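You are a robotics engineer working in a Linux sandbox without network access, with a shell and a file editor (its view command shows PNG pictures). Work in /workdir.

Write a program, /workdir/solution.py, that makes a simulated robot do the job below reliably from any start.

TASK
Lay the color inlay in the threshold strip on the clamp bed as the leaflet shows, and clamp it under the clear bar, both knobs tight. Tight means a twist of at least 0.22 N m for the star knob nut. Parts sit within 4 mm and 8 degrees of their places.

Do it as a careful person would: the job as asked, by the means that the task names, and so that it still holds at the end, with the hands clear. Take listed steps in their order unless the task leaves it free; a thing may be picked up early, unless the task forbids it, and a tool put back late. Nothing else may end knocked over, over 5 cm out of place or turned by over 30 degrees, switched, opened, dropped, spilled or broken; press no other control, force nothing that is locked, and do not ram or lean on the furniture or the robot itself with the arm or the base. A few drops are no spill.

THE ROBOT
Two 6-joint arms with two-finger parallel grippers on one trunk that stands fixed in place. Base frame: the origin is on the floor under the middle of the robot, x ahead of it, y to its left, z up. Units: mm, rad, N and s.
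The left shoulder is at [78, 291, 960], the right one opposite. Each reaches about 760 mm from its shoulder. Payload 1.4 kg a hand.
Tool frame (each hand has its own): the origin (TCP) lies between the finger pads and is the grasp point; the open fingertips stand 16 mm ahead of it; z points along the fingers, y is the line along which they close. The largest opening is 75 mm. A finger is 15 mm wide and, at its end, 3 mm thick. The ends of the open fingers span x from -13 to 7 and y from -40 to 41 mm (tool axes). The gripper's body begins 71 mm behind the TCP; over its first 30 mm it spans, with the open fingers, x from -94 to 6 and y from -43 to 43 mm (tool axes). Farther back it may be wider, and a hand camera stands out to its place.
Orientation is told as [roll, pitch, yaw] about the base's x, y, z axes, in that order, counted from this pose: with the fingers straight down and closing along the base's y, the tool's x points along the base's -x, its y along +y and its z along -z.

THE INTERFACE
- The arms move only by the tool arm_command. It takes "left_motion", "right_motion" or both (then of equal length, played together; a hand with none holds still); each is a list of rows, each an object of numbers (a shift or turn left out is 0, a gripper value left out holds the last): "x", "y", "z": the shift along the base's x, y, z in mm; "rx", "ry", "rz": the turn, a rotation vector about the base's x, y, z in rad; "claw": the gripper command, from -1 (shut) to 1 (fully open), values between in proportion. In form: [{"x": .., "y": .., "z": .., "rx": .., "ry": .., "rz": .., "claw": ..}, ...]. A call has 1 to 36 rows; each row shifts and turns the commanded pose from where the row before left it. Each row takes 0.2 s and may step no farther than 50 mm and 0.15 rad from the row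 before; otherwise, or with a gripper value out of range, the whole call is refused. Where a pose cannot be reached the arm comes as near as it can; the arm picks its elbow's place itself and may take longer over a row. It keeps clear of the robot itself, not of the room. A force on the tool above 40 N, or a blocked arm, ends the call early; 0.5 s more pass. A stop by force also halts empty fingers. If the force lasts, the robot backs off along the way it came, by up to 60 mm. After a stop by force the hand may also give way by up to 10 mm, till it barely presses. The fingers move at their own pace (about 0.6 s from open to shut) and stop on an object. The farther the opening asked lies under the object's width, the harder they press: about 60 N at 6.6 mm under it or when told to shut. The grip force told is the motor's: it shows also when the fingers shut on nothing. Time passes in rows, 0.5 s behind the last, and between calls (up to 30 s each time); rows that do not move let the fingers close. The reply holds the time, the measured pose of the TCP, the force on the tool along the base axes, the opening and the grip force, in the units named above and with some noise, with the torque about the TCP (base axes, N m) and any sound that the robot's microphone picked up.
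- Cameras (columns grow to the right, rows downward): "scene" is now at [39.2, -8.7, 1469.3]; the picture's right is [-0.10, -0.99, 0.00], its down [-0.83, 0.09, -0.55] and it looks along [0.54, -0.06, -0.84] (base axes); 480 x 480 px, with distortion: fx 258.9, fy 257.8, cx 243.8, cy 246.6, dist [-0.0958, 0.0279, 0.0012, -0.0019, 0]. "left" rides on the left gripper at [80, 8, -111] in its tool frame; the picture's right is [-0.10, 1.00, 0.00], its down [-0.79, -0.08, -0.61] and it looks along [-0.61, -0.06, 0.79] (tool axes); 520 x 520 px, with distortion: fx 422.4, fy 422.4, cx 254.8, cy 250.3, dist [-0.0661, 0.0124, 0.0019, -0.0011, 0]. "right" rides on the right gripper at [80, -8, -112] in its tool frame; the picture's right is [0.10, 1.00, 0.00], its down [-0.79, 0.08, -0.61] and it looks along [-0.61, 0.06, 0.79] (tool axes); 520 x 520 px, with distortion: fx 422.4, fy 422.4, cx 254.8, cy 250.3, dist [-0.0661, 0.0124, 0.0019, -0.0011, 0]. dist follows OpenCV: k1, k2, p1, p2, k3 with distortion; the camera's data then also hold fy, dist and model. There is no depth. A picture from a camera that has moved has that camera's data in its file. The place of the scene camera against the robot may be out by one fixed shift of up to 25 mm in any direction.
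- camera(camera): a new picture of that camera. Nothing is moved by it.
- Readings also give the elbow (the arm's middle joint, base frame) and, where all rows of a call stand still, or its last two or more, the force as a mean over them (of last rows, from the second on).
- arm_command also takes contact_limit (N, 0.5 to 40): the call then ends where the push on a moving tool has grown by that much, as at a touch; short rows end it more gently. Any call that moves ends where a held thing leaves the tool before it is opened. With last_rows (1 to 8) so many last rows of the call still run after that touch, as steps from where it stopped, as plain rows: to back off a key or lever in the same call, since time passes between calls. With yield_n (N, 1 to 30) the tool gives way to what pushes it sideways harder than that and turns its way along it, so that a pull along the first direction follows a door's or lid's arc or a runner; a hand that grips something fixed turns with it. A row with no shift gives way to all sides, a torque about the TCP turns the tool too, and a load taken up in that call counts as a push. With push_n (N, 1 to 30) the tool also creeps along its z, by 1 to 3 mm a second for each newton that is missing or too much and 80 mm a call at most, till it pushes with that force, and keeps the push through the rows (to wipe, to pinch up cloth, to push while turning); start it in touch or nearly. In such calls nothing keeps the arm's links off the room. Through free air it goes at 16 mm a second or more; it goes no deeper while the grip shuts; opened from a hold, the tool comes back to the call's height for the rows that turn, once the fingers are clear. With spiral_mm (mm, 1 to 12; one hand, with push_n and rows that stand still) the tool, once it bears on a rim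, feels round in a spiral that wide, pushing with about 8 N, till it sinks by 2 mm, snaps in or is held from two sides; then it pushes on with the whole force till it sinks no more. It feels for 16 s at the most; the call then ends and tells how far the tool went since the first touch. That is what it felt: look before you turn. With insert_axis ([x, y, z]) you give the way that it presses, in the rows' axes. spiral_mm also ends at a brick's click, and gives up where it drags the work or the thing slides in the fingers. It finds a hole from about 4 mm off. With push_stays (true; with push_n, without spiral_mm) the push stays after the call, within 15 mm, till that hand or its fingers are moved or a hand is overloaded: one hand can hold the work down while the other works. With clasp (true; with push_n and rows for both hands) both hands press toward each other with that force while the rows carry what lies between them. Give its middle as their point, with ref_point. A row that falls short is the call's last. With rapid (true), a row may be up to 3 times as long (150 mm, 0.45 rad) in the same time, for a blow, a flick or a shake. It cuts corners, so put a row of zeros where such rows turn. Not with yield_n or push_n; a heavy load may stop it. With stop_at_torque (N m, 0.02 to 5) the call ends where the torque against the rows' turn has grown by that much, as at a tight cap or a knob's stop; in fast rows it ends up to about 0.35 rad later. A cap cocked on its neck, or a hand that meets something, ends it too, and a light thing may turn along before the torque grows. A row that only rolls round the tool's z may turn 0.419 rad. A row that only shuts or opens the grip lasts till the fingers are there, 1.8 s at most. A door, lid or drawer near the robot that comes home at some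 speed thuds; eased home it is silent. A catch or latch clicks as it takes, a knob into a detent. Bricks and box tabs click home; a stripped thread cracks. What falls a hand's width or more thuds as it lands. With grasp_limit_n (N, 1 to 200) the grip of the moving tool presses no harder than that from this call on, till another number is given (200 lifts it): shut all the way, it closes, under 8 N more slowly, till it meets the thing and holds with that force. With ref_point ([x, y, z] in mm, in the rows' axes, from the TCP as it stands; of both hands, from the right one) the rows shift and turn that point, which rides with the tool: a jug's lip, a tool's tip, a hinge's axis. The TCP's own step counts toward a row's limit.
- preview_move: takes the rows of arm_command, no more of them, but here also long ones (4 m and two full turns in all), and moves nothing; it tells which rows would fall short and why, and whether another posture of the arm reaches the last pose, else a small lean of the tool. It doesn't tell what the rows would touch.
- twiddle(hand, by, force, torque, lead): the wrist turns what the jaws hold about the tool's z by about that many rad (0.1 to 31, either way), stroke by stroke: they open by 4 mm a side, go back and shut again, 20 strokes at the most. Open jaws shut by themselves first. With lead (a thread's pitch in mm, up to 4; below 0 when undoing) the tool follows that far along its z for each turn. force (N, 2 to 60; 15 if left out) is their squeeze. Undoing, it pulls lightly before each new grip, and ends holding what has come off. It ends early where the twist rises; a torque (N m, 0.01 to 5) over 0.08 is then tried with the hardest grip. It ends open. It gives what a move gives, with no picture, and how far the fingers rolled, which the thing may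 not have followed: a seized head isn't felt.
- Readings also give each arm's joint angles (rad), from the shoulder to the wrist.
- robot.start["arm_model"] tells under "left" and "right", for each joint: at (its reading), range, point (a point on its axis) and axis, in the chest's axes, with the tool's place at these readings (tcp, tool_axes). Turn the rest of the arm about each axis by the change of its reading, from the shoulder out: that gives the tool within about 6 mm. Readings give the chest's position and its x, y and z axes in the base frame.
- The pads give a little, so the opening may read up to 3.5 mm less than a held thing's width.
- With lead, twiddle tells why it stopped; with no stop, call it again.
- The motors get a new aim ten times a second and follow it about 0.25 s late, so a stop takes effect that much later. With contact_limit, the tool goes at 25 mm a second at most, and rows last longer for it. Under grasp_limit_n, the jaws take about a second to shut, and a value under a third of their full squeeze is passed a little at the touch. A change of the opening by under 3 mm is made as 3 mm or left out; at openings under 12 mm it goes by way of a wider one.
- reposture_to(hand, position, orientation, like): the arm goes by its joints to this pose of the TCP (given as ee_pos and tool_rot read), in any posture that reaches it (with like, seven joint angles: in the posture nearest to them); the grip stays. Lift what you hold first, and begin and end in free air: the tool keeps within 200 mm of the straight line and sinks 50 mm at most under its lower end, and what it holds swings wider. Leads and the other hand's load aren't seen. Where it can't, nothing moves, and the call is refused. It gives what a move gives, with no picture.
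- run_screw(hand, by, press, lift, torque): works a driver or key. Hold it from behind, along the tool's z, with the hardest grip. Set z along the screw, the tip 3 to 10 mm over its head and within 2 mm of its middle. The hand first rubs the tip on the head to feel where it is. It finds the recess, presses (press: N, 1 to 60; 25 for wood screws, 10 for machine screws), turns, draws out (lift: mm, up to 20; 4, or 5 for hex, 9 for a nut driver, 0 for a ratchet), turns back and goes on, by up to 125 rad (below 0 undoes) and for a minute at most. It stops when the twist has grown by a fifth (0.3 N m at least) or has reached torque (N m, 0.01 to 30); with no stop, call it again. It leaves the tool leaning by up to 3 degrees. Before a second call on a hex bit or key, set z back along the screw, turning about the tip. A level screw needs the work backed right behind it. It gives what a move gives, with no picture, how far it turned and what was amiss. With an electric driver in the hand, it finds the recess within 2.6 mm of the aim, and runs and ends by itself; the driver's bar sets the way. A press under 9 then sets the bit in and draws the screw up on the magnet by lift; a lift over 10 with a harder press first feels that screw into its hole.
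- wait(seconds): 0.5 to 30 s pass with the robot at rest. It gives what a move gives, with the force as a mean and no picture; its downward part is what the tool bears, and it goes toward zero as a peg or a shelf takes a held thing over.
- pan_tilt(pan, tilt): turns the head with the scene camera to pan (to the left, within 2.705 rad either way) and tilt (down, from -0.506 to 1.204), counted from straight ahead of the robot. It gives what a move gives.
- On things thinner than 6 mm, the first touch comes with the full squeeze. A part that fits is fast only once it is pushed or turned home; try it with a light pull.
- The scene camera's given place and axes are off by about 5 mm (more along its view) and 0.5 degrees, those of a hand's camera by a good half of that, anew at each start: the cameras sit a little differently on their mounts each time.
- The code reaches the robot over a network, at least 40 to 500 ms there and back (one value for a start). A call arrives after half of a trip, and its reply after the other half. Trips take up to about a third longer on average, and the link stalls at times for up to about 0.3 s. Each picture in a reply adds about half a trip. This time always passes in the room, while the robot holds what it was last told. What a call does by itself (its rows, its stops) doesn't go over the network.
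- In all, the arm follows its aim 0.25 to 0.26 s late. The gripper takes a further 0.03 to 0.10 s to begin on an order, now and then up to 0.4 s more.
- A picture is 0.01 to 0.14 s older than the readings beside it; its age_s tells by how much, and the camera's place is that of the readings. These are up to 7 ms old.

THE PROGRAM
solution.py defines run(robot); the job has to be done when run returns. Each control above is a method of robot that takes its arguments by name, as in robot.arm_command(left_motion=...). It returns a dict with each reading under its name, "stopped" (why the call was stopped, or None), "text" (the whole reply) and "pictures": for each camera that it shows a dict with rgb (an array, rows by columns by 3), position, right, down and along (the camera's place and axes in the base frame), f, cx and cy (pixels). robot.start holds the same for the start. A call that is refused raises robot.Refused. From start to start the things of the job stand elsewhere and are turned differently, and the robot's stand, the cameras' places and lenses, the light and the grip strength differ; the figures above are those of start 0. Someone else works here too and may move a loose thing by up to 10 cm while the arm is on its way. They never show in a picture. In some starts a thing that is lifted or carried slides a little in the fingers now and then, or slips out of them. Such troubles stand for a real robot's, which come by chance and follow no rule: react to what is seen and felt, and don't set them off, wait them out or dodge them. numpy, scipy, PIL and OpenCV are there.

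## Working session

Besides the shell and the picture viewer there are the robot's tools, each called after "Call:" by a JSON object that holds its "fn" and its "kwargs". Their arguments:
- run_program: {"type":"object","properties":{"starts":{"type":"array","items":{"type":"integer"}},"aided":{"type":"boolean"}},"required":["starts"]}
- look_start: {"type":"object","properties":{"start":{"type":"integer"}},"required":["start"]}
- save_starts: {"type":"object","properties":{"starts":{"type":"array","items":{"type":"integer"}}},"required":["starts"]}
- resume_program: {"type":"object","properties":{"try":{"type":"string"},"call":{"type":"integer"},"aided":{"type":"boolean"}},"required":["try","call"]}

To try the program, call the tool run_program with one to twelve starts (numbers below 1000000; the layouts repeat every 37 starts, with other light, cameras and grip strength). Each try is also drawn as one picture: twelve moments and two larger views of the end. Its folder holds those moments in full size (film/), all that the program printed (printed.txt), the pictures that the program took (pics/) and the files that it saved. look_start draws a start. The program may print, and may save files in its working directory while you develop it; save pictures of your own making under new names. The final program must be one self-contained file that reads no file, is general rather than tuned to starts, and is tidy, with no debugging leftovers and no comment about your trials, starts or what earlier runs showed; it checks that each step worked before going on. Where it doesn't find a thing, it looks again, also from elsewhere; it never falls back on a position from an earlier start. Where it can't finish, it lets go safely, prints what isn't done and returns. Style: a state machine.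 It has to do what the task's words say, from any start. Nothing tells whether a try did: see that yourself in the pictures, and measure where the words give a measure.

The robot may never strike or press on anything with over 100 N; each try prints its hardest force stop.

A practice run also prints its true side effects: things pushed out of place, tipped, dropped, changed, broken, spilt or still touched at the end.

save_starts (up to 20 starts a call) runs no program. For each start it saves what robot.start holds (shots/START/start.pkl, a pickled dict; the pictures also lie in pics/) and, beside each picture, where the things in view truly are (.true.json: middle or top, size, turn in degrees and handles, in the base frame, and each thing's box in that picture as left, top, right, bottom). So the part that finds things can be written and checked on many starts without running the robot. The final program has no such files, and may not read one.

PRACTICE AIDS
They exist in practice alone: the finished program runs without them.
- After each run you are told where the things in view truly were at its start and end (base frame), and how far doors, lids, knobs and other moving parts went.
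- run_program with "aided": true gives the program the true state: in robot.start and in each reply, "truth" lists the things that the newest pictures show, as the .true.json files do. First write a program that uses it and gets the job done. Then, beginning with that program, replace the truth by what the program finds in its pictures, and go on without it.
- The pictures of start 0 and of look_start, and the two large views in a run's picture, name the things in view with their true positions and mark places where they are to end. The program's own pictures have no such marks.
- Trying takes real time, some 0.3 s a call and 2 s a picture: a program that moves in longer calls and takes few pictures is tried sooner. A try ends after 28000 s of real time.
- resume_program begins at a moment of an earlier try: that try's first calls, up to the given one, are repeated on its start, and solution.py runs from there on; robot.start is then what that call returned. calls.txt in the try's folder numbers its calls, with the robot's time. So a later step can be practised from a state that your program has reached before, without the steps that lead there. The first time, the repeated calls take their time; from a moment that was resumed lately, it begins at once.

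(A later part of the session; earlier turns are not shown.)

```bash
cd /workdir; for d in runs/053_*; do echo "== $d"; grep -nE "SETBACK|STOPPED|CRASH|SOUND|^tow|^clasp|towed|STATE (SHIFT|ADJUST)" $d/dbg.txt | cut -c1-150; done
```

```text
== runs/053_start104
96:STATE SHIFT ('black piece', 0) call 79 t=188 cpu=24 rss=227
163:STATE SHIFT ('black piece', 1) call 135 t=311 cpu=30 rss=227
268:STATE SHIFT ('pink piece', 1) call 217 t=484 cpu=37 rss=227
368:STATE SHIFT ('green piece', 1) call 295 t=641 cpu=44 rss=227
431:STATE SHIFT ('brown piece', 0) call 343 t=728 cpu=48 rss=227
456:STATE SHIFT ('brown piece', 0) call 364 t=775 cpu=51 rss=227
519:STATE SHIFT ('brown piece', 1) call 417 t=899 cpu=57 rss=227
583:STATE SHIFT ('blue piece', 0) call 469 t=1014 cpu=61 rss=227
668:STATE ADJUST ('blue piece', 1) call 538 t=1163 cpu=68 rss=227
685:STATE ADJUST ('blue piece', 1) call 555 t=1190 cpu=70 rss=227
721:STATE ADJUST ('bar', 0) call 579 t=1243 cpu=74 rss=227
739:STATE ADJUST ('bar', 0) call 597 t=1276 cpu=77 rss=227
776:SETBACK a piece has left its seat
779:STATE ADJUST ('bar', 0) call 623 t=1331 cpu=82 rss=227
909:STATE ADJUST ('blue piece', 1) call 671 t=1418 cpu=89 rss=236
946:clasp 6.56 [-124.2    0.     6. ] 21.79 ['y0 l0 r-63', 'y180 l0 r50']
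947:tow 9.87 left y-120 l0 r55 [163.8  96.7  17.4] y-120 l0 r35 [99.4 94.6 27.9]
967:  towed [ -9.1  -0.3 -13.1   0.4   2.5  -0.4] [-1.4  0.  -4. ] False
1003:SETBACK a piece has left its seat
1312:STATE SHIFT ('pink piece', 0) call 748 t=1648 cpu=135 rss=663
1521:STATE SHIFT ('green piece', 0) call 800 t=1768 cpu=151 rss=663
1568:STATE ADJUST ('green piece', 0) call 842 t=1865 cpu=153 rss=663
1604:STATE ADJUST ('bar', 0) call 867 t=1925 cpu=158 rss=663
1642:clasp inf
1643:tow 10.57 left y-120 l0 r55 [168.3  96.8  19.4] y-120 l0 r40 [102.8  95.3  27. ]
1662:  towed [-13.4  -1.9 -10.3  -0.8   3.6   0.3] [-1.4  0.  -4. ] False
1694:SETBACK a piece has left its seat
1858:STATE SHIFT ('pink piece', 0) call 940 t=2135 cpu=190 rss=666
1906:STATE ADJUST ('pink piece', 0) call 984 t=2246 cpu=193 rss=666
1943:clasp inf
1944:tow 18.42 left y-120 l0 r55 [167.6  97.8  19.2] y-120 l0 r35 [102.6  95.7  27.9]
1963:  towed [-6.   3.1 -7.6 -1.   2.6  0.8] [-1.4  0.  -4. ] False
1991:STATE ADJUST ('bar', 0) call 1040 t=2399 cpu=203 rss=666
2002:   STOPPED stopped in row 1 (right hand): the held thing left the tool; the commanded pose is now the measured one
2003:SETBACK a move was stopped in row 1 (right hand): the held thing left the tool; the commanded pose is now the measured one
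2007:STATE ADJUST ('bar', 0) call 1057 t=2431 cpu=205 rss=666
2046:clasp inf
2047:tow 18.78 right y-90 l0 r45 [ 173.7 -112.6    5.9] y-90 l0 r40 [ 130.1 -112.6   24. ]
2065:  towed [ 2.6 -5.  -1.5 -0.3 -0.5 -0.6] [-0.  -0.  -2.5] False
2091:clasp 5.84 [-125.5    0.     9.7] 35.2 ['y0 l0 r-63', 'y180 l0 r63']
2323:   STOPPED stopped in row 27 (right hand): the torque grew by the amount asked; the commanded pose is now the measured one
2357:   STOPPED stopped in row 10 (left hand): the torque grew by the amount asked; the commanded pose is now the measured one
== runs/053_start110
102:STATE SHIFT ('black piece', 0) call 103 t=225 cpu=27 rss=261
255:STATE SHIFT ('pink piece', 1) call 224 t=458 cpu=40 rss=261
305:SETBACK the pink piece is not where it was
327:STATE SHIFT ('pink piece', 1) call 255 t=529 cpu=50 rss=649
393:STATE SHIFT ('green piece', 0) call 308 t=621 cpu=55 rss=649
457:STATE SHIFT ('green piece', 1) call 360 t=723 cpu=60 rss=649
523:STATE SHIFT ('brown piece', 0) call 414 t=836 cpu=66 rss=649
590:STATE SHIFT ('brown piece', 1) call 470 t=950 cpu=72 rss=649
698:STATE SHIFT ('blue piece', 1) call 556 t=1122 cpu=83 rss=649
748:STATE ADJUST ('blue piece', 1) call 597 t=1187 cpu=88 rss=649
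787:clasp 3.28 [-124.6   45.     7. ] 25.48 ['y0 l0 r-60', 'y180 l0 r53']
928:STATE SHIFT ('knob', 0) call 800 t=1659 cpu=126 rss=649
1097:   STOPPED stopped in row 23 (right hand): the torque grew by the amount asked; the commanded pose is now the measured one
1139:   STOPPED stopped in row 4 (right hand): the torque grew by the amount asked; the commanded pose is now the measured one
1163:   STOPPED stopped in row 15 (left hand): the torque grew by the amount asked; the commanded pose is now the measured one
== runs/053_start30
106:STATE SHIFT ('black piece', 0) call 86 t=198 cpu=24 rss=227
167:SETBACK the grip on the black piece missed
193:STATE SHIFT ('black piece', 1) call 159 t=352 cpu=33 rss=227
294:STATE SHIFT ('pink piece', 1) call 239 t=518 cpu=39 rss=227
396:STATE SHIFT ('green piece', 1) call 319 t=680 cpu=45 rss=227
458:STATE SHIFT ('brown piece', 0) call 366 t=767 cpu=50 rss=227
522:STATE SHIFT ('brown piece', 1) call 419 t=888 cpu=56 rss=227
585:STATE SHIFT ('blue piece', 0) call 468 t=986 cpu=61 rss=227
632:STATE ADJUST ('blue piece', 0) call 509 t=1081 cpu=64 rss=227
690:STATE ADJUST ('blue piece', 1) call 557 t=1164 cpu=67 rss=227
706:STATE ADJUST ('blue piece', 1) call 573 t=1189 cpu=69 rss=227
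743:clasp 6.78 [-124.2    0.     6. ] 21.92 ['y0 l0 r-63', 'y180 l0 r50']
744:tow 9.95 left y-120 l0 r55 [163.8  96.8  17.5] y-120 l0 r35 [99.5 94.7 27.9]
762:  towed [-5.9  5.3 -5.4 -0.9  2.8  0.9] [-1.4  0.  -4. ] False
789:SETBACK a piece has left its seat
792:STATE ADJUST ('bar', 0) call 629 t=1336 cpu=81 rss=227
1121:STATE SHIFT ('green piece', 0) call 663 t=1438 cpu=112 rss=550
1187:STATE ADJUST ('bar', 0) call 709 t=1545 cpu=117 rss=550
1226:clasp inf
1227:tow 10.71 left y-120 l0 r55 [174.3 135.5  19.4] y-120 l0 r35 [109.8 133.4  27.9]
1247:  towed [12.6 11.   0.4 -1.8 -2.4  2.2] [-1.4  0.  -4. ] True
1302:SETBACK a piece has left its seat
1305:STATE ADJUST ('bar', 0) call 783 t=1720 cpu=133 rss=550
1527:SETBACK the pink piece has left its seat
2045:SETBACK something is in the way of the left hand
2151:SETBACK the pink piece does not go into the groove
2256:STATE SHIFT ('pink piece', 1) call 1073 t=2319 cpu=187 rss=653
2406:SETBACK something is in the way of the left hand
2516:SETBACK the green piece does not go into the groove
2617:SETBACK something is in the way of the left hand
2724:STATE ADJUST ('green piece', 0) call 1439 t=3040 cpu=211 rss=653
2947:SETBACK something is in the way of the left hand
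2976:STATE SHIFT ('brown piece', 0) call 1526 t=3211 cpu=231 rss=653
3001:STATE SHIFT ('brown piece', 0) call 1547 t=3256 cpu=233 rss=653
3056:SETBACK the blue piece is not where it was
3242:SETBACK the grip on the blue piece missed
3363:STATE ADJUST ('blue piece', 0) call 1653 t=3504 cpu=266 rss=658
3458:STATE ADJUST ('blue piece', 1) call 1703 t=3594 cpu=271 rss=658
3474:STATE ADJUST ('blue piece', 1) call 1720 t=3628 cpu=274 rss=658
3510:clasp inf
3511:tow 13.98 left y-120 l0 r55 [164.8  55.5  19.4] y-120 l0 r40 [99. 54. 27.]
3530:  towed [-4.6 -5.  -1.6 -2.   1.6  0.2] [-1.4  0.  -4. ] False
3562:SETBACK a piece has left its seat
3980:STATE SHIFT ('brown piece', 0) call 1794 t=3855 cpu=317 rss=658
4027:STATE ADJUST ('brown piece', 0) call 1833 t=3932 cpu=321 rss=658
4068:clasp 3.27 [-123.2    0.     3.2] 12.0 ['y0 l0 r-48', 'y180 l0 r40']
4091:SETBACK the bar slipped from between the hands
4117:clasp 0.98 [-122.    0.    0.] 0.0 ['y0 l0 r-30', 'y180 l0 r22']
4342:   STOPPED stopped in row 8 (right hand): the torque grew by the amount asked; the commanded pose is now the measured one
4349:   STOPPED stopped in row 4 (right hand): the torque grew by the amount asked; the commanded pose is now the measured one
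4358:   STOPPED stopped in row 4 (right hand): the torque grew by the amount asked; the commanded pose is now the measured one
4385:   STOPPED stopped in row 30 (left hand): the torque grew by the amount asked; the commanded pose is now the measured one
4391:   STOPPED stopped in row 14 (left hand): the torque grew by the amount asked; the commanded pose is now the measured one
4397:   STOPPED stopped in row 4 (left hand): the torque grew by the amount asked; the commanded pose is now the measured one
== runs/053_start36
97:STATE SHIFT ('black piece', 0) call 82 t=207 cpu=27 rss=235
242:STATE SHIFT ('pink piece', 1) call 196 t=472 cpu=40 rss=235
306:STATE SHIFT ('green piece', 0) call 248 t=589 cpu=44 rss=235
368:STATE SHIFT ('green piece', 1) call 298 t=707 cpu=48 rss=235
431:STATE SHIFT ('brown piece', 0) call 349 t=835 cpu=53 rss=235
494:STATE SHIFT ('brown piece', 1) call 401 t=961 cpu=58 rss=235
558:   STOPPED stopped in row 6 (left hand): the held thing left the tool; the commanded pose is now the measured one
559:SETBACK a move was stopped in row 6 (left hand): the held thing left the tool; the commanded pose is now the measured one
624:STATE SHIFT ('blue piece', 1) call 503 t=1195 cpu=71 rss=235
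672:STATE ADJUST ('blue piece', 1) call 542 t=1271 cpu=75 rss=235
689:STATE ADJUST ('blue piece', 1) call 560 t=1310 cpu=78 rss=235
708:STATE ADJUST ('blue piece', 1) call 579 t=1344 cpu=80 rss=235
748:clasp 3.22 [-124.6   45.     7. ] 25.49 ['y0 l0 r-60', 'y180 l0 r53']
895:SETBACK the knob does not take its thread
1104:STATE SHIFT ('knob', 0) call 768 t=1892 cpu=129 rss=632
1282:   STOPPED stopped in row 13 (right hand): the torque grew by the amount asked; the commanded pose is now the measured one
1309:   STOPPED stopped in row 26 (left hand): the torque grew by the amount asked; the commanded pose is now the measured one
1348:   STOPPED stopped in row 13 (right hand): the torque grew by the amount asked; the commanded pose is now the measured one
1367:   STOPPED stopped in row 23 (left hand): the torque grew by the amount asked; the commanded pose is now the measured one
== runs/053_start66
51:STATE SHIFT ('strip', 0) call 43 t=111 cpu=23 rss=227
72:   STOPPED stopped in row 11 (left hand): the held thing left the tool; the commanded pose is now the measured one
73:SETBACK a move was stopped in row 11 (left hand): the held thing left the tool; the commanded pose is now the measured one
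135:STATE SHIFT ('black piece', 0) call 116 t=262 cpu=36 rss=227
234:SETBACK the grip on the pink piece missed
257:STATE SHIFT ('pink piece', 0) call 216 t=472 cpu=46 rss=227
321:STATE SHIFT ('pink piece', 1) call 268 t=582 cpu=50 rss=227
391:STATE SHIFT ('green piece', 0) call 328 t=725 cpu=55 rss=227
416:STATE SHIFT ('green piece', 0) call 349 t=772 cpu=56 rss=227
478:STATE SHIFT ('green piece', 1) call 400 t=886 cpu=61 rss=227
546:STATE SHIFT ('brown piece', 0) call 453 t=986 cpu=66 rss=227
632:STATE SHIFT ('brown piece', 1) call 524 t=1132 cpu=73 rss=227
701:STATE SHIFT ('blue piece', 0) call 578 t=1235 cpu=79 rss=227
735:SETBACK something is in the way of the left hand
811:STATE SHIFT ('blue piece', 1) call 672 t=1458 cpu=89 rss=227
836:STATE SHIFT ('blue piece', 1) call 692 t=1494 cpu=92 rss=227
884:STATE ADJUST ('blue piece', 1) call 733 t=1572 cpu=96 rss=227
893:SETBACK something is in the way of the left hand
897:STATE ADJUST ('blue piece', 1) call 747 t=1594 cpu=97 rss=227
906:SETBACK something is in the way of the left hand
910:STATE ADJUST ('blue piece', 1) call 761 t=1615 cpu=99 rss=227
919:SETBACK something is in the way of the left hand
923:STATE ADJUST ('blue piece', 1) call 775 t=1637 cpu=100 rss=227
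940:STATE ADJUST ('blue piece', 1) call 793 t=1675 cpu=102 rss=227
958:STATE ADJUST ('blue piece', 1) call 812 t=1714 cpu=104 rss=227
967:SETBACK something is in the way of the left hand
971:STATE ADJUST ('blue piece', 1) call 827 t=1745 cpu=106 rss=227
983:   STOPPED stopped in row 3 (right hand): the held thing left the tool; the commanded pose is now the measured one
984:SETBACK a move was stopped in row 3 (right hand): the held thing left the tool; the commanded pose is now the measured one
988:STATE ADJUST ('blue piece', 1) call 847 t=1785 cpu=107 rss=227
1026:clasp 6.49 [-124.4    0.     6.6] 24.09 ['y0 l0 r-58', 'y180 l0 r53']
1027:tow 10.49 left y-105 l0 r55 [168.6 150.4  11.9] y-105 l0 r45 [135.4 149.9  14. ]
1039:  towed [ 0.6 -1.2 -5.  -0.3 -0.2 -0.3] [-1.4  0.  -4. ] False
1065:clasp 5.22 [-123.3    0.     3.3] 12.02 ['y0 l0 r-55', 'y180 l0 r53']
1344:   STOPPED stopped in row 5 (left hand): the torque grew by the amount asked; the commanded pose is now the measured one
1351:   STOPPED stopped in row 3 (left hand): the torque grew by the amount asked; the commanded pose is now the measured one
1358:   STOPPED stopped in row 4 (left hand): the torque grew by the amount asked; the commanded pose is now the measured one
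1366:   STOPPED stopped in row 3 (left hand): the torque grew by the amount asked; the commanded pose is now the measured one
== runs/053_start73
100:STATE SHIFT ('black piece', 0) call 100 t=244 cpu=29 rss=254
252:STATE SHIFT ('pink piece', 1) call 219 t=494 cpu=42 rss=254
320:STATE SHIFT ('green piece', 0) call 274 t=606 cpu=47 rss=254
385:STATE SHIFT ('green piece', 1) call 327 t=719 cpu=53 rss=254
449:STATE SHIFT ('brown piece', 0) call 379 t=839 cpu=59 rss=254
622:STATE SHIFT ('brown piece', 1) call 433 t=969 cpu=75 rss=552
722:STATE SHIFT ('blue piece', 1) call 512 t=1144 cpu=85 rss=552
784:STATE ADJUST ('blue piece', 1) call 562 t=1233 cpu=91 rss=552
820:clasp 3.25 [-124.6   45.     7. ] 25.51 ['y0 l0 r-60', 'y180 l0 r53']
982:SETBACK a knob cannot be found
1020:STATE SHIFT ('knob', 0) call 921 t=2155 cpu=159 rss=552
1180:   STOPPED stopped in row 4 (right hand): the torque grew by the amount asked; the commanded pose is now the measured one
1187:   STOPPED stopped in row 4 (right hand): the torque grew by the amount asked; the commanded pose is now the measured one
1234:   STOPPED stopped in row 4 (right hand): the torque grew by the amount asked; the commanded pose is now the measured one
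```

View /workdir/runs/053_start30/film.png

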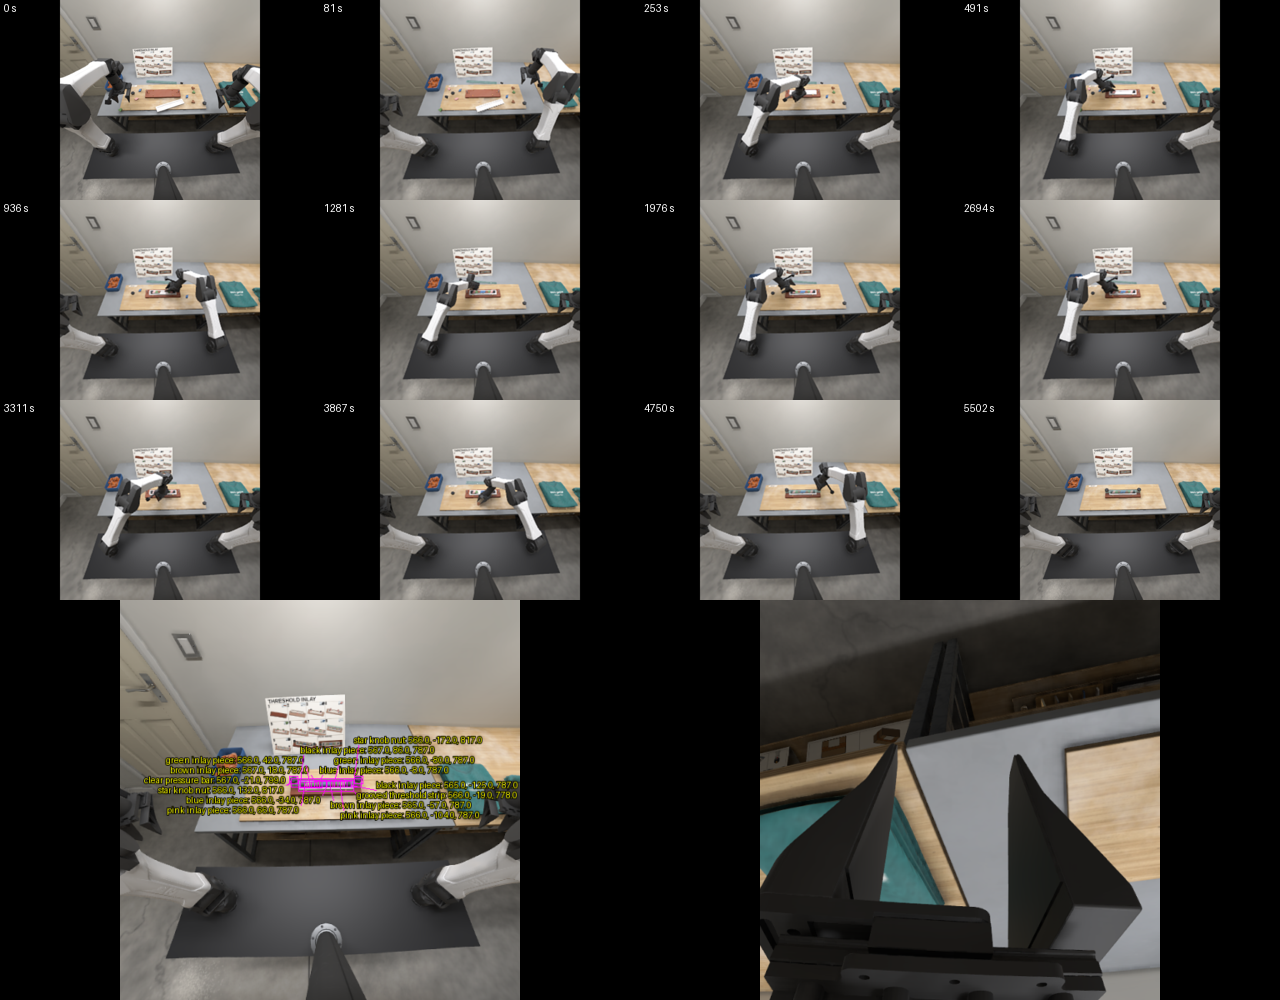

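```bash
cd /workdir && for d in runs/04[0-9]_* runs/05[0-9]_*; do [ -f $d/dbg.txt ] || continue; n=$(grep -cE "^tow|^  clasp" $d/dbg.txt); [ $n -gt 0 ] || continue; echo "== $d"; grep -E "^tow|^clasp|towed|^  clasp|slipped|left its seat|STATE TAKE \('bar|force on" $d/dbg.txt | awk '/^  clasp/{n++; next} {if(n) print "   carry legs", n; n=0; print}' | cut -c1-120; done | head -230
```

```text
== runs/040_start15
clasp 1.36 [-123.3   45.     3.3] 12.13 ['y0 l0 r-20', 'y180 l0 r18']
   carry legs 7
STATE TAKE ('bar', 0) call 545 t=1132 cpu=75 rss=227
== runs/040_start16
clasp 1.93 [-123.3    0.     3.3] 12.16 ['y0 l0 r-33', 'y180 l0 r28']
   carry legs 7
STATE TAKE ('bar', 0) call 691 t=1549 cpu=89 rss=226
STATE TAKE ('bar', 0) call 729 t=1634 cpu=99 rss=226
== runs/040_start18
clasp inf
STATE TAKE ('bar', 0) call 546 t=1085 cpu=78 rss=226
clasp inf
tow 4.93 left y-120 l0 r35 [198.4 -27.   16. ] y-120 l0 r30 [157.7 -27.6  25.7]
clasp inf
tow 5.58 left y-120 l0 r40 [213.9 -32.1  12. ] y-120 l0 r30 [173.6 -33.3  13.7]
  towed [ 0.4  2.7 -0.6  0.2  0.2  0.6] []
clasp 2.87 [-125.5  -45.    10. ] 36.0 ['y0 l0 r-20', 'y180 l0 r25']
   carry legs 7
STATE TAKE ('bar', 0) call 617 t=1267 cpu=97 rss=226
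== runs/040_start19
clasp 2.12 [-146.2   45.     3.3] 12.02 ['y0 l0 r-35', 'y180 l0 r25']
   carry legs 7
STATE TAKE ('bar', 0) call 526 t=1052 cpu=78 rss=227
== runs/040_start3
clasp 1.06 [-146.3    0.     3.3] 12.1 ['y0 l0 r-20', 'y180 l0 r20']
   carry legs 7
STATE TAKE ('bar', 0) call 555 t=1199 cpu=82 rss=227
== runs/040_start37
clasp inf
tow 9.93 right y-90 l0 r55 [180.1 -62.4  12.6] y-90 l0 r45 [155.2 -62.4  23. ]
  towed [ -1.1  -7.3 -10.1  -1.    1.   -0.7] []
clasp 3.75 [-125.2    0.     9. ] 32.66 ['y0 l0 r-63', 'y180 l0 r63']
clasp 4.09 [-125.3    0.     9.1] 32.87 ['y0 l0 r-63', 'y180 l0 r63']
   carry legs 7
STATE TAKE ('bar', 0) call 904 t=2146 cpu=198 rss=651
== runs/040_start41
clasp inf
tow 2.83 left y-120 l0 r25 [207.5 211.7  17.3] y-120 l0 r20 [180.  211.1  27. ]
  towed [-4.2  3.9 -8.1  0.3  1.   0.2] []
clasp inf
STATE TAKE ('bar', 0) call 588 t=1203 cpu=116 rss=648
clasp inf
tow 1.96 left y-120 l0 r20 [182.6 216.6  15.6] y-120 l0 r10 [149.4 215.2  27.7]
clasp 1.58 [-124.4   45.     6.6] 24.02 ['y0 l0 r-15', 'y180 l0 r25']
   carry legs 7
STATE TAKE ('bar', 0) call 640 t=1331 cpu=132 rss=648
== runs/040_start42
clasp 1.39 [-122.  -45.    0.] 0.1 ['y0 l0 r-18', 'y180 l0 r28']
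   carry legs 7
STATE TAKE ('bar', 0) call 664 t=1397 cpu=173 rss=645
== runs/040_start44
clasp inf
tow 9.31 right y-90 l0 r55 [ 195.6 -136.9   10.1] y-90 l0 r40 [ 152.9 -136.9   24. ]
  towed [-13.3  -6.1 -22.7  -1.1   3.6  -0.2] []
clasp inf
tow inf
STATE TAKE ('bar', 0) call 795 t=1784 cpu=182 rss=642
clasp inf
tow inf
STATE TAKE ('bar', 0) call 798 t=1791 cpu=186 rss=642
clasp inf
tow inf
STATE TAKE ('bar', 0) call 801 t=1798 cpu=191 rss=642
clasp inf
tow inf
STATE TAKE ('bar', 0) call 804 t=1804 cpu=195 rss=642
clasp inf
tow inf
STATE TAKE ('bar', 0) call 807 t=1811 cpu=199 rss=642
clasp inf
tow inf
STATE TAKE ('bar', 0) call 810 t=1818 cpu=203 rss=642
clasp inf
tow inf
STATE TAKE ('bar', 0) call 813 t=1824 cpu=207 rss=642
clasp inf
tow inf
STATE TAKE ('bar', 0) call 816 t=1831 cpu=211 rss=642
clasp inf
tow inf
STATE TAKE ('bar', 0) call 819 t=1838 cpu=216 rss=642
== runs/040_start45
clasp 3.49 [-124.4   45.     6.6] 24.08 ['y0 l0 r-35', 'y180 l0 r22']
   carry legs 7
STATE TAKE ('bar', 0) call 679 t=1401 cpu=170 rss=648
== runs/041_start44
clasp inf
tow 9.31 right y-90 l0 r55 [ 195.6 -136.9   10.1] y-90 l0 r40 [ 152.9 -136.9   24. ]
  towed [-11.6  -6.  -21.4  -1.1   3.4  -0.4] []
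clasp inf
tow 17.29 right y-90 l0 r55 [ 198.1 -200.9    8.8] y-90 l0 r45 [ 169.  -200.9   11. ]
  towed [ 2.4 -1.9 -0.6 -0.1 -0.6 -0.3] []
clasp inf
tow 16.49 right y-90 l0 r50 [ 182.9 -201.6    9.9] y-90 l0 r45 [ 169.  -201.6   11. ]
  towed [ 2.3 -0.9 -1.1 -0.4 -1.  -0.3] []
clasp inf
tow 14.69 right y-90 l0 r45 [ 174.  -196.4   17.8] y-90 l0 r35 [ 131.2 -196.4   24.9]
  towed [ -3.   -0.6 -13.1  -0.2   1.4  -0.1] []
clasp inf
tow 14.68 right y-90 l0 r45 [ 173.7 -195.    17.7] y-90 l0 r35 [ 131.2 -195.    24.9]
  towed [ -4.6  -0.3 -10.9  -0.4   1.   -0. ] []
clasp inf
tow 16.48 right y-90 l0 r50 [ 181.9 -199.     9.9] y-90 l0 r45 [ 169. -199.   11.]
  towed [ 2.2 -0.8 -1.5  0.1 -0.3 -0.6] []
clasp inf
tow 14.66 right y-90 l0 r45 [ 172.7 -194.4   17.8] y-90 l0 r35 [ 131.2 -194.4   24.9]
  towed [ -2.1  -1.2 -11.4  -0.4   0.7  -0.4] []
clasp inf
tow 14.6 right y-90 l0 r45 [ 171.8 -191.6   18. ] y-90 l0 r35 [ 131.2 -191.6   24.9]
  towed [ -4.6  -0.6 -10.5  -0.2   1.1  -0.2] []
clasp inf
tow 14.59 right y-90 l0 r45 [ 171.7 -191.4   17.9] y-90 l0 r35 [ 131.2 -191.4   24.9]
  towed [ -3.1  -1.2 -10.8  -0.6   1.4  -0.1] []
clasp inf
tow 16.38 right y-90 l0 r50 [ 187.7 -166.6   10. ] y-90 l0 r45 [ 169.  -166.6   11. ]
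  towed [ 2.  -1.5  0.3 -0.  -0.8 -0.1] []
clasp inf
STATE TAKE ('bar', 0) call 1006 t=2163 cpu=38 rss=183
== runs/043_start0
clasp inf
tow 6.93 right y-90 l0 r45 [162.  -71.9   8.7] y-90 l0 r40 [-25.6   0.    4.1]
  towed [ -8.1  -4.7 -13.3  -0.7   2.4  -0.1]
clasp inf
tow 8.15 right y-90 l0 r45 [ 169.  -116.1    0.2] y-90 l0 r40 [-25.7   0.    0.6]
  towed [-1.1 -1.6 -2.4  0.1  0.6 -0.1]
clasp inf
tow 4.34 right y-90 l0 r40 [150.3 -96.    0.2] y-90 l0 r45 [ -9.5 100.   -1. ]
  towed [-0.9 -8.6 -5.8 -0.4  1.1 -0.8]
clasp inf
tow 9.05 left y-120 l0 r50 [157.7 131.9   0.3] y-120 l0 r45 [-14.7  29.4   0.7]
  towed [-0.3  0.7 -0.9  0.2 -0.2  0. ]
clasp inf
tow 9.47 right y-90 l0 r50 [156.5   5.7   0.2] y-90 l0 r50 [-14.5  20.   -0.2]
  towed [-3.   5.  -5.   0.3  0.7  0.7]
clasp inf
tow 9.54 right y-90 l0 r45 [155.8 -32.9   0.1] y-90 l0 r45 [-13.8  20.   -0.1]
  towed [-1.5 -0.  -2.5  0.3  0.6 -0.2]
clasp inf
tow inf
STATE TAKE ('bar', 0) call 141 t=373 cpu=31 rss=228
clasp inf
tow inf
STATE TAKE ('bar', 0) call 158 t=418 cpu=35 rss=228
clasp inf
tow inf
STATE TAKE ('bar', 0) call 175 t=463 cpu=38 rss=228
clasp inf
tow inf
STATE TAKE ('bar', 0) call 192 t=508 cpu=42 rss=228
clasp inf
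tow inf
STATE TAKE ('bar', 0) call 209 t=552 cpu=46 rss=228
clasp inf
tow inf
STATE TAKE ('bar', 0) call 226 t=597 cpu=50 rss=228
clasp inf
tow inf
STATE TAKE ('bar', 0) call 243 t=642 cpu=54 rss=228
clasp inf
tow inf
STATE TAKE ('bar', 0) call 260 t=688 cpu=58 rss=228
clasp inf
tow inf
STATE TAKE ('bar', 0) call 277 t=734 cpu=62 rss=228
== runs/043_start10
clasp inf
tow 9.47 left y-120 l0 r40 [131.5  99.3  13.1] y-120 l0 r35 [-23.3  -0.7  -0.3]
  towed [-0.8 -1.5 -2.1 -0.2  0.  -0.2]
clasp inf
tow 8.87 left y-120 l0 r45 [133.3  71.1  12. ] y-120 l0 r35 [-44.4  -1.3   1.6]
  towed [ -2.    3.1 -13.9   0.3   1.1  -0. ]
clasp inf
tow 8.66 left y-120 l0 r35 [110.9  95.6  14.3] y-120 l0 r30 [-34.7  -0.7  -1.7]
  towed [-6.8  2.9 -9.4  0.3  1.6 -0.1]
clasp inf
tow 9.54 left y-135 l0 r50 [137.6  44.1  12. ] y-135 l0 r45 [-19.2  -0.8   0.9]
  towed [-1.6 -0.7 -2.3  0.2  0.4 -0.4]
clasp inf
tow 9.41 left y-135 l0 r45 [137.   43.8  12.2] y-135 l0 r40 [-19.1  -0.9   0.6]
  towed [-0.7  0.2 -2.2  0.   0.2  0.1]
clasp inf
tow 10.3 left y-135 l0 r55 [152.7  18.9  10.5] y-135 l0 r50 [-19.2  -0.8   2.5]
  towed [-10.2   1.1 -13.5   0.8   3.   -0.5]
clasp inf
tow 11.76 right y-90 l0 r65 [174.6 -14.7   8.4] y-90 l0 r55 [-18.1   0.    5.9]
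  towed [-1.1 -3.2 -5.6 -0.3  0.7 -0.4]
clasp inf
tow 9.42 right y-90 l0 r55 [162.4 -22.7   8.3] y-90 l0 r45 [-28.5   0.    5.7]
  towed [  5.   -5.  -16.6  -0.8  -1.5  -0.1]
clasp inf
tow 10.05 left y-120 l0 r50 [161.2  92.8   0.3] y-120 l0 r45 [-18.2  -0.6   0.7]
  towed [-0.1  0.2 -2.6  0.2  0.2  0.2]
clasp inf
tow 10.24 left y-120 l0 r45 [158.6 133.2   0.2] y-120 l0 r40 [-15.5  -0.6   0.6]
  towed [-1.  -0.6 -2.2 -0.   0.4 -0.1]
clasp inf
STATE TAKE ('bar', 0) call 200 t=549 cpu=47 rss=242
clasp inf
STATE TAKE ('bar', 0) call 219 t=606 cpu=51 rss=242
clasp inf
STATE TAKE ('bar', 0) call 238 t=664 cpu=55 rss=242
clasp inf
STATE TAKE ('bar', 0) call 257 t=721 cpu=59 rss=242
clasp inf
STATE TAKE ('bar', 0) call 276 t=778 cpu=63 rss=242
clasp inf
STATE TAKE ('bar', 0) call 295 t=835 cpu=68 rss=242
clasp inf
STATE TAKE ('bar', 0) call 314 t=892 cpu=72 rss=242
clasp inf
STATE TAKE ('bar', 0) call 333 t=949 cpu=76 rss=242
clasp inf
STATE TAKE ('bar', 0) call 352 t=1006 cpu=80 rss=242
== runs/043_start12
clasp inf
tow 5.5 right y-90 l0 r40 [ 153.5 -123.     9.8] y-90 l0 r35 [-18.7   0.    2.9]
  towed [ 2.5 -0.7 -1.1 -0.1 -0.6 -0.3]
clasp inf
tow 5.93 right y-90 l0 r35 [ 139.8 -160.8   11.7] y-90 l0 r30 [-18.6   0.    0.9]
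  towed [ 0.8 -1.4 -1.2 -0.2 -0.1 -0.2]
clasp inf
tow 5.89 right y-105 l0 r30 [ 129.3 -189.1   13.2] y-105 l0 r20 [-45.7  -0.3  -0.4]
  towed [  9.   -2.2 -13.4  -1.5  -1.6  -0.2]
clasp inf
tow 6.37 right y-105 l0 r30 [ 119.6 -217.6   14.6] y-105 l0 r20 [-35.8  -0.3  -1.8]
  towed [  0.5  -1.  -13.7  -1.4  -1.   -0.2]
clasp inf
STATE TAKE ('bar', 0) call 90 t=229 cpu=25 rss=226
clasp inf
```

```bash
cd /workdir && sed -n 735,792p runs/053_start30/dbg.txt | cut -c1-150; grep -n "STATE FETCH" runs/053_start30/dbg.txt runs/053_start104/dbg.txt runs/053_start66/dbg.txt
```

```text
  lies 1.0 41 ratio 0.9 slide 0.97
  lies 1.0 42 ratio 0.74 slide 0.65
  lies 0.95 40 ratio 0.93 slide 0.39
  lies 0.93 39 ratio 0.79 slide 1.5
  lies 0.98 41 ratio 0.74 slide 2.72
STATE CHOOSE ('bar', 0) call 596 t=1240 cpu=74 rss=227
STATE FIND ('bar', 0) call 596 t=1240 cpu=74 rss=227
STATE FETCH ('bar', 0) call 596 t=1240 cpu=74 rss=227
clasp 6.78 [-124.2    0.     6. ] 21.92 ['y0 l0 r-63', 'y180 l0 r50']
tow 9.95 left y-120 l0 r55 [163.8  96.8  17.5] y-120 l0 r35 [99.5 94.7 27.9]
look 114 left (0.97, 78) at [121.8 126.8  87.8] moved [ 0.6  0.2  0.4 -0.  -0.1  0. ]
  way 1 0.82 189 0.38 [174.1   5.  -12.2] 0.08
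  way 2 0.95 226 0.75 [168.9   4.9  -5.7] 8.71
  way 3 0.44 108 0.35 [164.9   0.3  -5.5] 22.34
     move [-0.8  0.1 -1.7  0.   0.   0.1] sag [ -0.    8.2 -14.6   6.2  -4.2   1. ] [1.4 7.3 2.4 5.  3.4 1.6]
     press [-2.2 -0.4 -2.6  0.1  0.9 -0.1]
     press [-1.6 -1.  -3.4 -0.   0.5 -0.3]
     press [-3.3 -1.5 -4.3  0.   0.9 -0.3]
     press [-3.6 -0.3 -7.2 -0.4  1.2  0.1]
     press [-0.9  3.9 -8.6 -0.8  0.8  1.7]
     press [ -3.6   5.5 -11.6  -0.4   1.8   1.4]
     press [-0.1  5.5 -8.9 -0.1  0.7  0.9]
     press [ 0.   6.6 -6.2 -0.6  0.8  1.5]
     press [ 0.2  6.2 -5.  -0.8  1.1  1.6]
     press [ 1.7  5.9 -3.2 -1.2  0.6  1.5]
     press [ 0.6  5.6 -2.2 -1.1  0.9  1.4]
     press [-5.9  5.3 -5.4 -0.9  2.8  0.9]
  towed [-5.9  5.3 -5.4 -0.9  2.8  0.9] [-1.4  0.  -4. ] False
     move [ 0.7 -2.1  2.8  0.1 -0.3 -0.2] sag [-1.2  6.6 -3.9  0.  -5.9  3.6] [1.5 7.4 2.4 4.9 3.5 1.5]
look 115 right (1.0, 190) at [-41.3  -9.7 194.6] moved [ 0.8  0.2  0.2  0.1 -0.1 -0. ]
slab bar 1.93 1.44 [165.  12.]
  way 2 0.26 66 0.66 [170.4  10.3  -5. ] 8.73
  way 3 0.96 245 0.51 [169.9   9.6  -5.2] 23.15
STATE FIND ('bar', 0) call 619 t=1307 cpu=78 rss=227
STATE FETCH ('bar', 0) call 619 t=1307 cpu=78 rss=227
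STATE INSPECT ('bar', 0) call 619 t=1307 cpu=78 rss=227
look 116 left (0.98, 277) at [-37.2  64.4 129.2] moved [ 0.5 -0.   0.1 -0.1  0.   0. ]
  inlay 0.81 518 [-0.7 -0.   0.2  0.1 -0.1  0. ]
  lies 1.0 41 ratio 0.77 slide 0.1
  lies 0.98 41 ratio 0.81 slide -0.12
  lies 0.31 13 ratio 1.2 slide 3.85
  lies 0.81 34 ratio 1.0 slide 2.37
  lies 0.98 41 ratio 0.82 slide 2.7
  lies 0.31 13 ratio 1.2 slide 3.85
look 117 left (0.97, 228) at [-12.3  57.8 101. ] moved [ 0.5 -0.1  0.7  0.  -0.1  0. ]
  inlay 0.8 403 [-0.4  0.4 -0.1  0.  -0.   0. ]
  lies 0.26 11 ratio 0.87 slide 0.2
look 118 right (0.96, 273) at [-31.5 -62.4 133.6] moved [-0.4 -0.5 -0.3 -0.   0.1 -0. ]
  inlay 0.93 584 [-0.5  0.1  0.   0.1 -0.1  0. ]
  lies 1.0 41 ratio 0.86 slide 0.98
  lies 0.98 41 ratio 0.78 slide 0.66
  lies 0.93 39 ratio 0.93 slide 0.42
  lies 0.9 38 ratio 0.79 slide 1.44
  lies 0.98 41 ratio 0.74 slide 2.62
SETBACK a piece has left its seat
STATE RECOVER ('bar', 0) call 627 t=1332 cpu=81 rss=227
STATE CHOOSE ('bar', 0) call 629 t=1336 cpu=81 rss=227
STATE ADJUST ('bar', 0) call 629 t=1336 cpu=81 rss=227
runs/053_start30/dbg.txt:724:STATE FETCH ('bar', 0) call 590 t=1216 cpu=72 rss=227
runs/053_start30/dbg.txt:742:STATE FETCH ('bar', 0) call 596 t=1240 cpu=74 rss=227
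runs/053_start30/dbg.txt:769:STATE FETCH ('bar', 0) call 619 t=1307 cpu=78 rss=227
runs/053_start30/dbg.txt:1170:STATE FETCH ('bar', 0) call 704 t=1527 cpu=115 rss=550
runs/053_start30/dbg.txt:1207:STATE FETCH ('bar', 0) call 728 t=1578 cpu=119 rss=550
runs/053_start30/dbg.txt:1225:STATE FETCH ('bar', 0) call 734 t=1601 cpu=122 rss=550
runs/053_start30/dbg.txt:1254:STATE FETCH ('bar', 0) call 759 t=1671 cpu=125 rss=550
runs/053_start30/dbg.txt:3491:STATE FETCH ('bar', 0) call 1737 t=3662 cpu=276 rss=658
runs/053_start30/dbg.txt:3509:STATE FETCH ('bar', 0) call 1743 t=3685 cpu=278 rss=658
runs/053_start30/dbg.txt:3538:STATE FETCH ('bar', 0) call 1767 t=3753 cpu=281 rss=658
runs/053_start30/dbg.txt:4049:STATE FETCH ('bar', 0) call 1855 t=3976 cpu=323 rss=658
runs/053_start30/dbg.txt:4067:STATE FETCH ('bar', 0) call 1861 t=3999 cpu=325 rss=658
runs/053_start30/dbg.txt:4098:STATE FETCH ('bar', 0) call 1890 t=4080 cpu=328 rss=658
runs/053_start30/dbg.txt:4116:STATE FETCH ('bar', 0) call 1896 t=4102 cpu=330 rss=658
runs/053_start30/dbg.txt:4142:STATE FETCH ('bar', 0) call 1925 t=4186 cpu=332 rss=658
runs/053_start30/dbg.txt:4160:STATE FETCH ('bar', 0) call 1931 t=4209 cpu=334 rss=658
runs/053_start104/dbg.txt:704:STATE FETCH ('bar', 0) call 573 t=1219 cpu=72 rss=227
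runs/053_start104/dbg.txt:756:STATE FETCH ('bar', 0) call 613 t=1302 cpu=79 rss=227
runs/053_start104/dbg.txt:927:STATE FETCH ('bar', 0) call 689 t=1455 cpu=92 rss=236
runs/053_start104/dbg.txt:945:STATE FETCH ('bar', 0) call 694 t=1472 cpu=94 rss=236
runs/053_start104/dbg.txt:979:STATE FETCH ('bar', 0) call 722 t=1553 cpu=98 rss=236
runs/053_start104/dbg.txt:1587:STATE FETCH ('bar', 0) call 861 t=1902 cpu=155 rss=663
runs/053_start104/dbg.txt:1623:STATE FETCH ('bar', 0) call 885 t=1964 cpu=160 rss=663
runs/053_start104/dbg.txt:1641:STATE FETCH ('bar', 0) call 891 t=1987 cpu=163 rss=663
runs/053_start104/dbg.txt:1674:STATE FETCH ('bar', 0) call 918 t=2067 cpu=167 rss=663
runs/053_start104/dbg.txt:1924:STATE FETCH ('bar', 0) call 1002 t=2282 cpu=195 rss=666
runs/053_start104/dbg.txt:1942:STATE FETCH ('bar', 0) call 1008 t=2305 cpu=197 rss=666
runs/053_start104/dbg.txt:1974:STATE FETCH ('bar', 0) call 1035 t=2384 cpu=201 rss=666
runs/053_start104/dbg.txt:2027:STATE FETCH ('bar', 0) call 1077 t=2472 cpu=207 rss=666
runs/053_start104/dbg.txt:2045:STATE FETCH ('bar', 0) call 1082 t=2489 cpu=209 rss=666
runs/053_start104/dbg.txt:2072:STATE FETCH ('bar', 0) call 1103 t=2541 cpu=212 rss=666
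runs/053_start104/dbg.txt:2090:STATE FETCH ('bar', 0) call 1109 t=2565 cpu=215 rss=666
runs/053_start104/dbg.txt:2117:STATE FETCH ('bar', 0) call 1137 t=2646 cpu=218 rss=666
runs/053_start104/dbg.txt:2135:STATE FETCH ('bar', 0) call 1143 t=2668 cpu=220 rss=666
runs/053_start66/dbg.txt:1007:STATE FETCH ('bar', 0) call 866 t=1822 cpu=110 rss=227
runs/053_start66/dbg.txt:1025:STATE FETCH ('bar', 0) call 871 t=1839 cpu=112 rss=227
runs/053_start66/dbg.txt:1046:STATE FETCH ('bar', 0) call 889 t=1891 cpu=116 rss=227
runs/053_start66/dbg.txt:1064:STATE FETCH ('bar', 0) call 894 t=1905 cpu=118 rss=227
runs/053_start66/dbg.txt:1089:STATE FETCH ('bar', 0) call 923 t=1997 cpu=121 rss=227
runs/053_start66/dbg.txt:1107:STATE FETCH ('bar', 0) call 928 t=2012 cpu=123 rss=227
```

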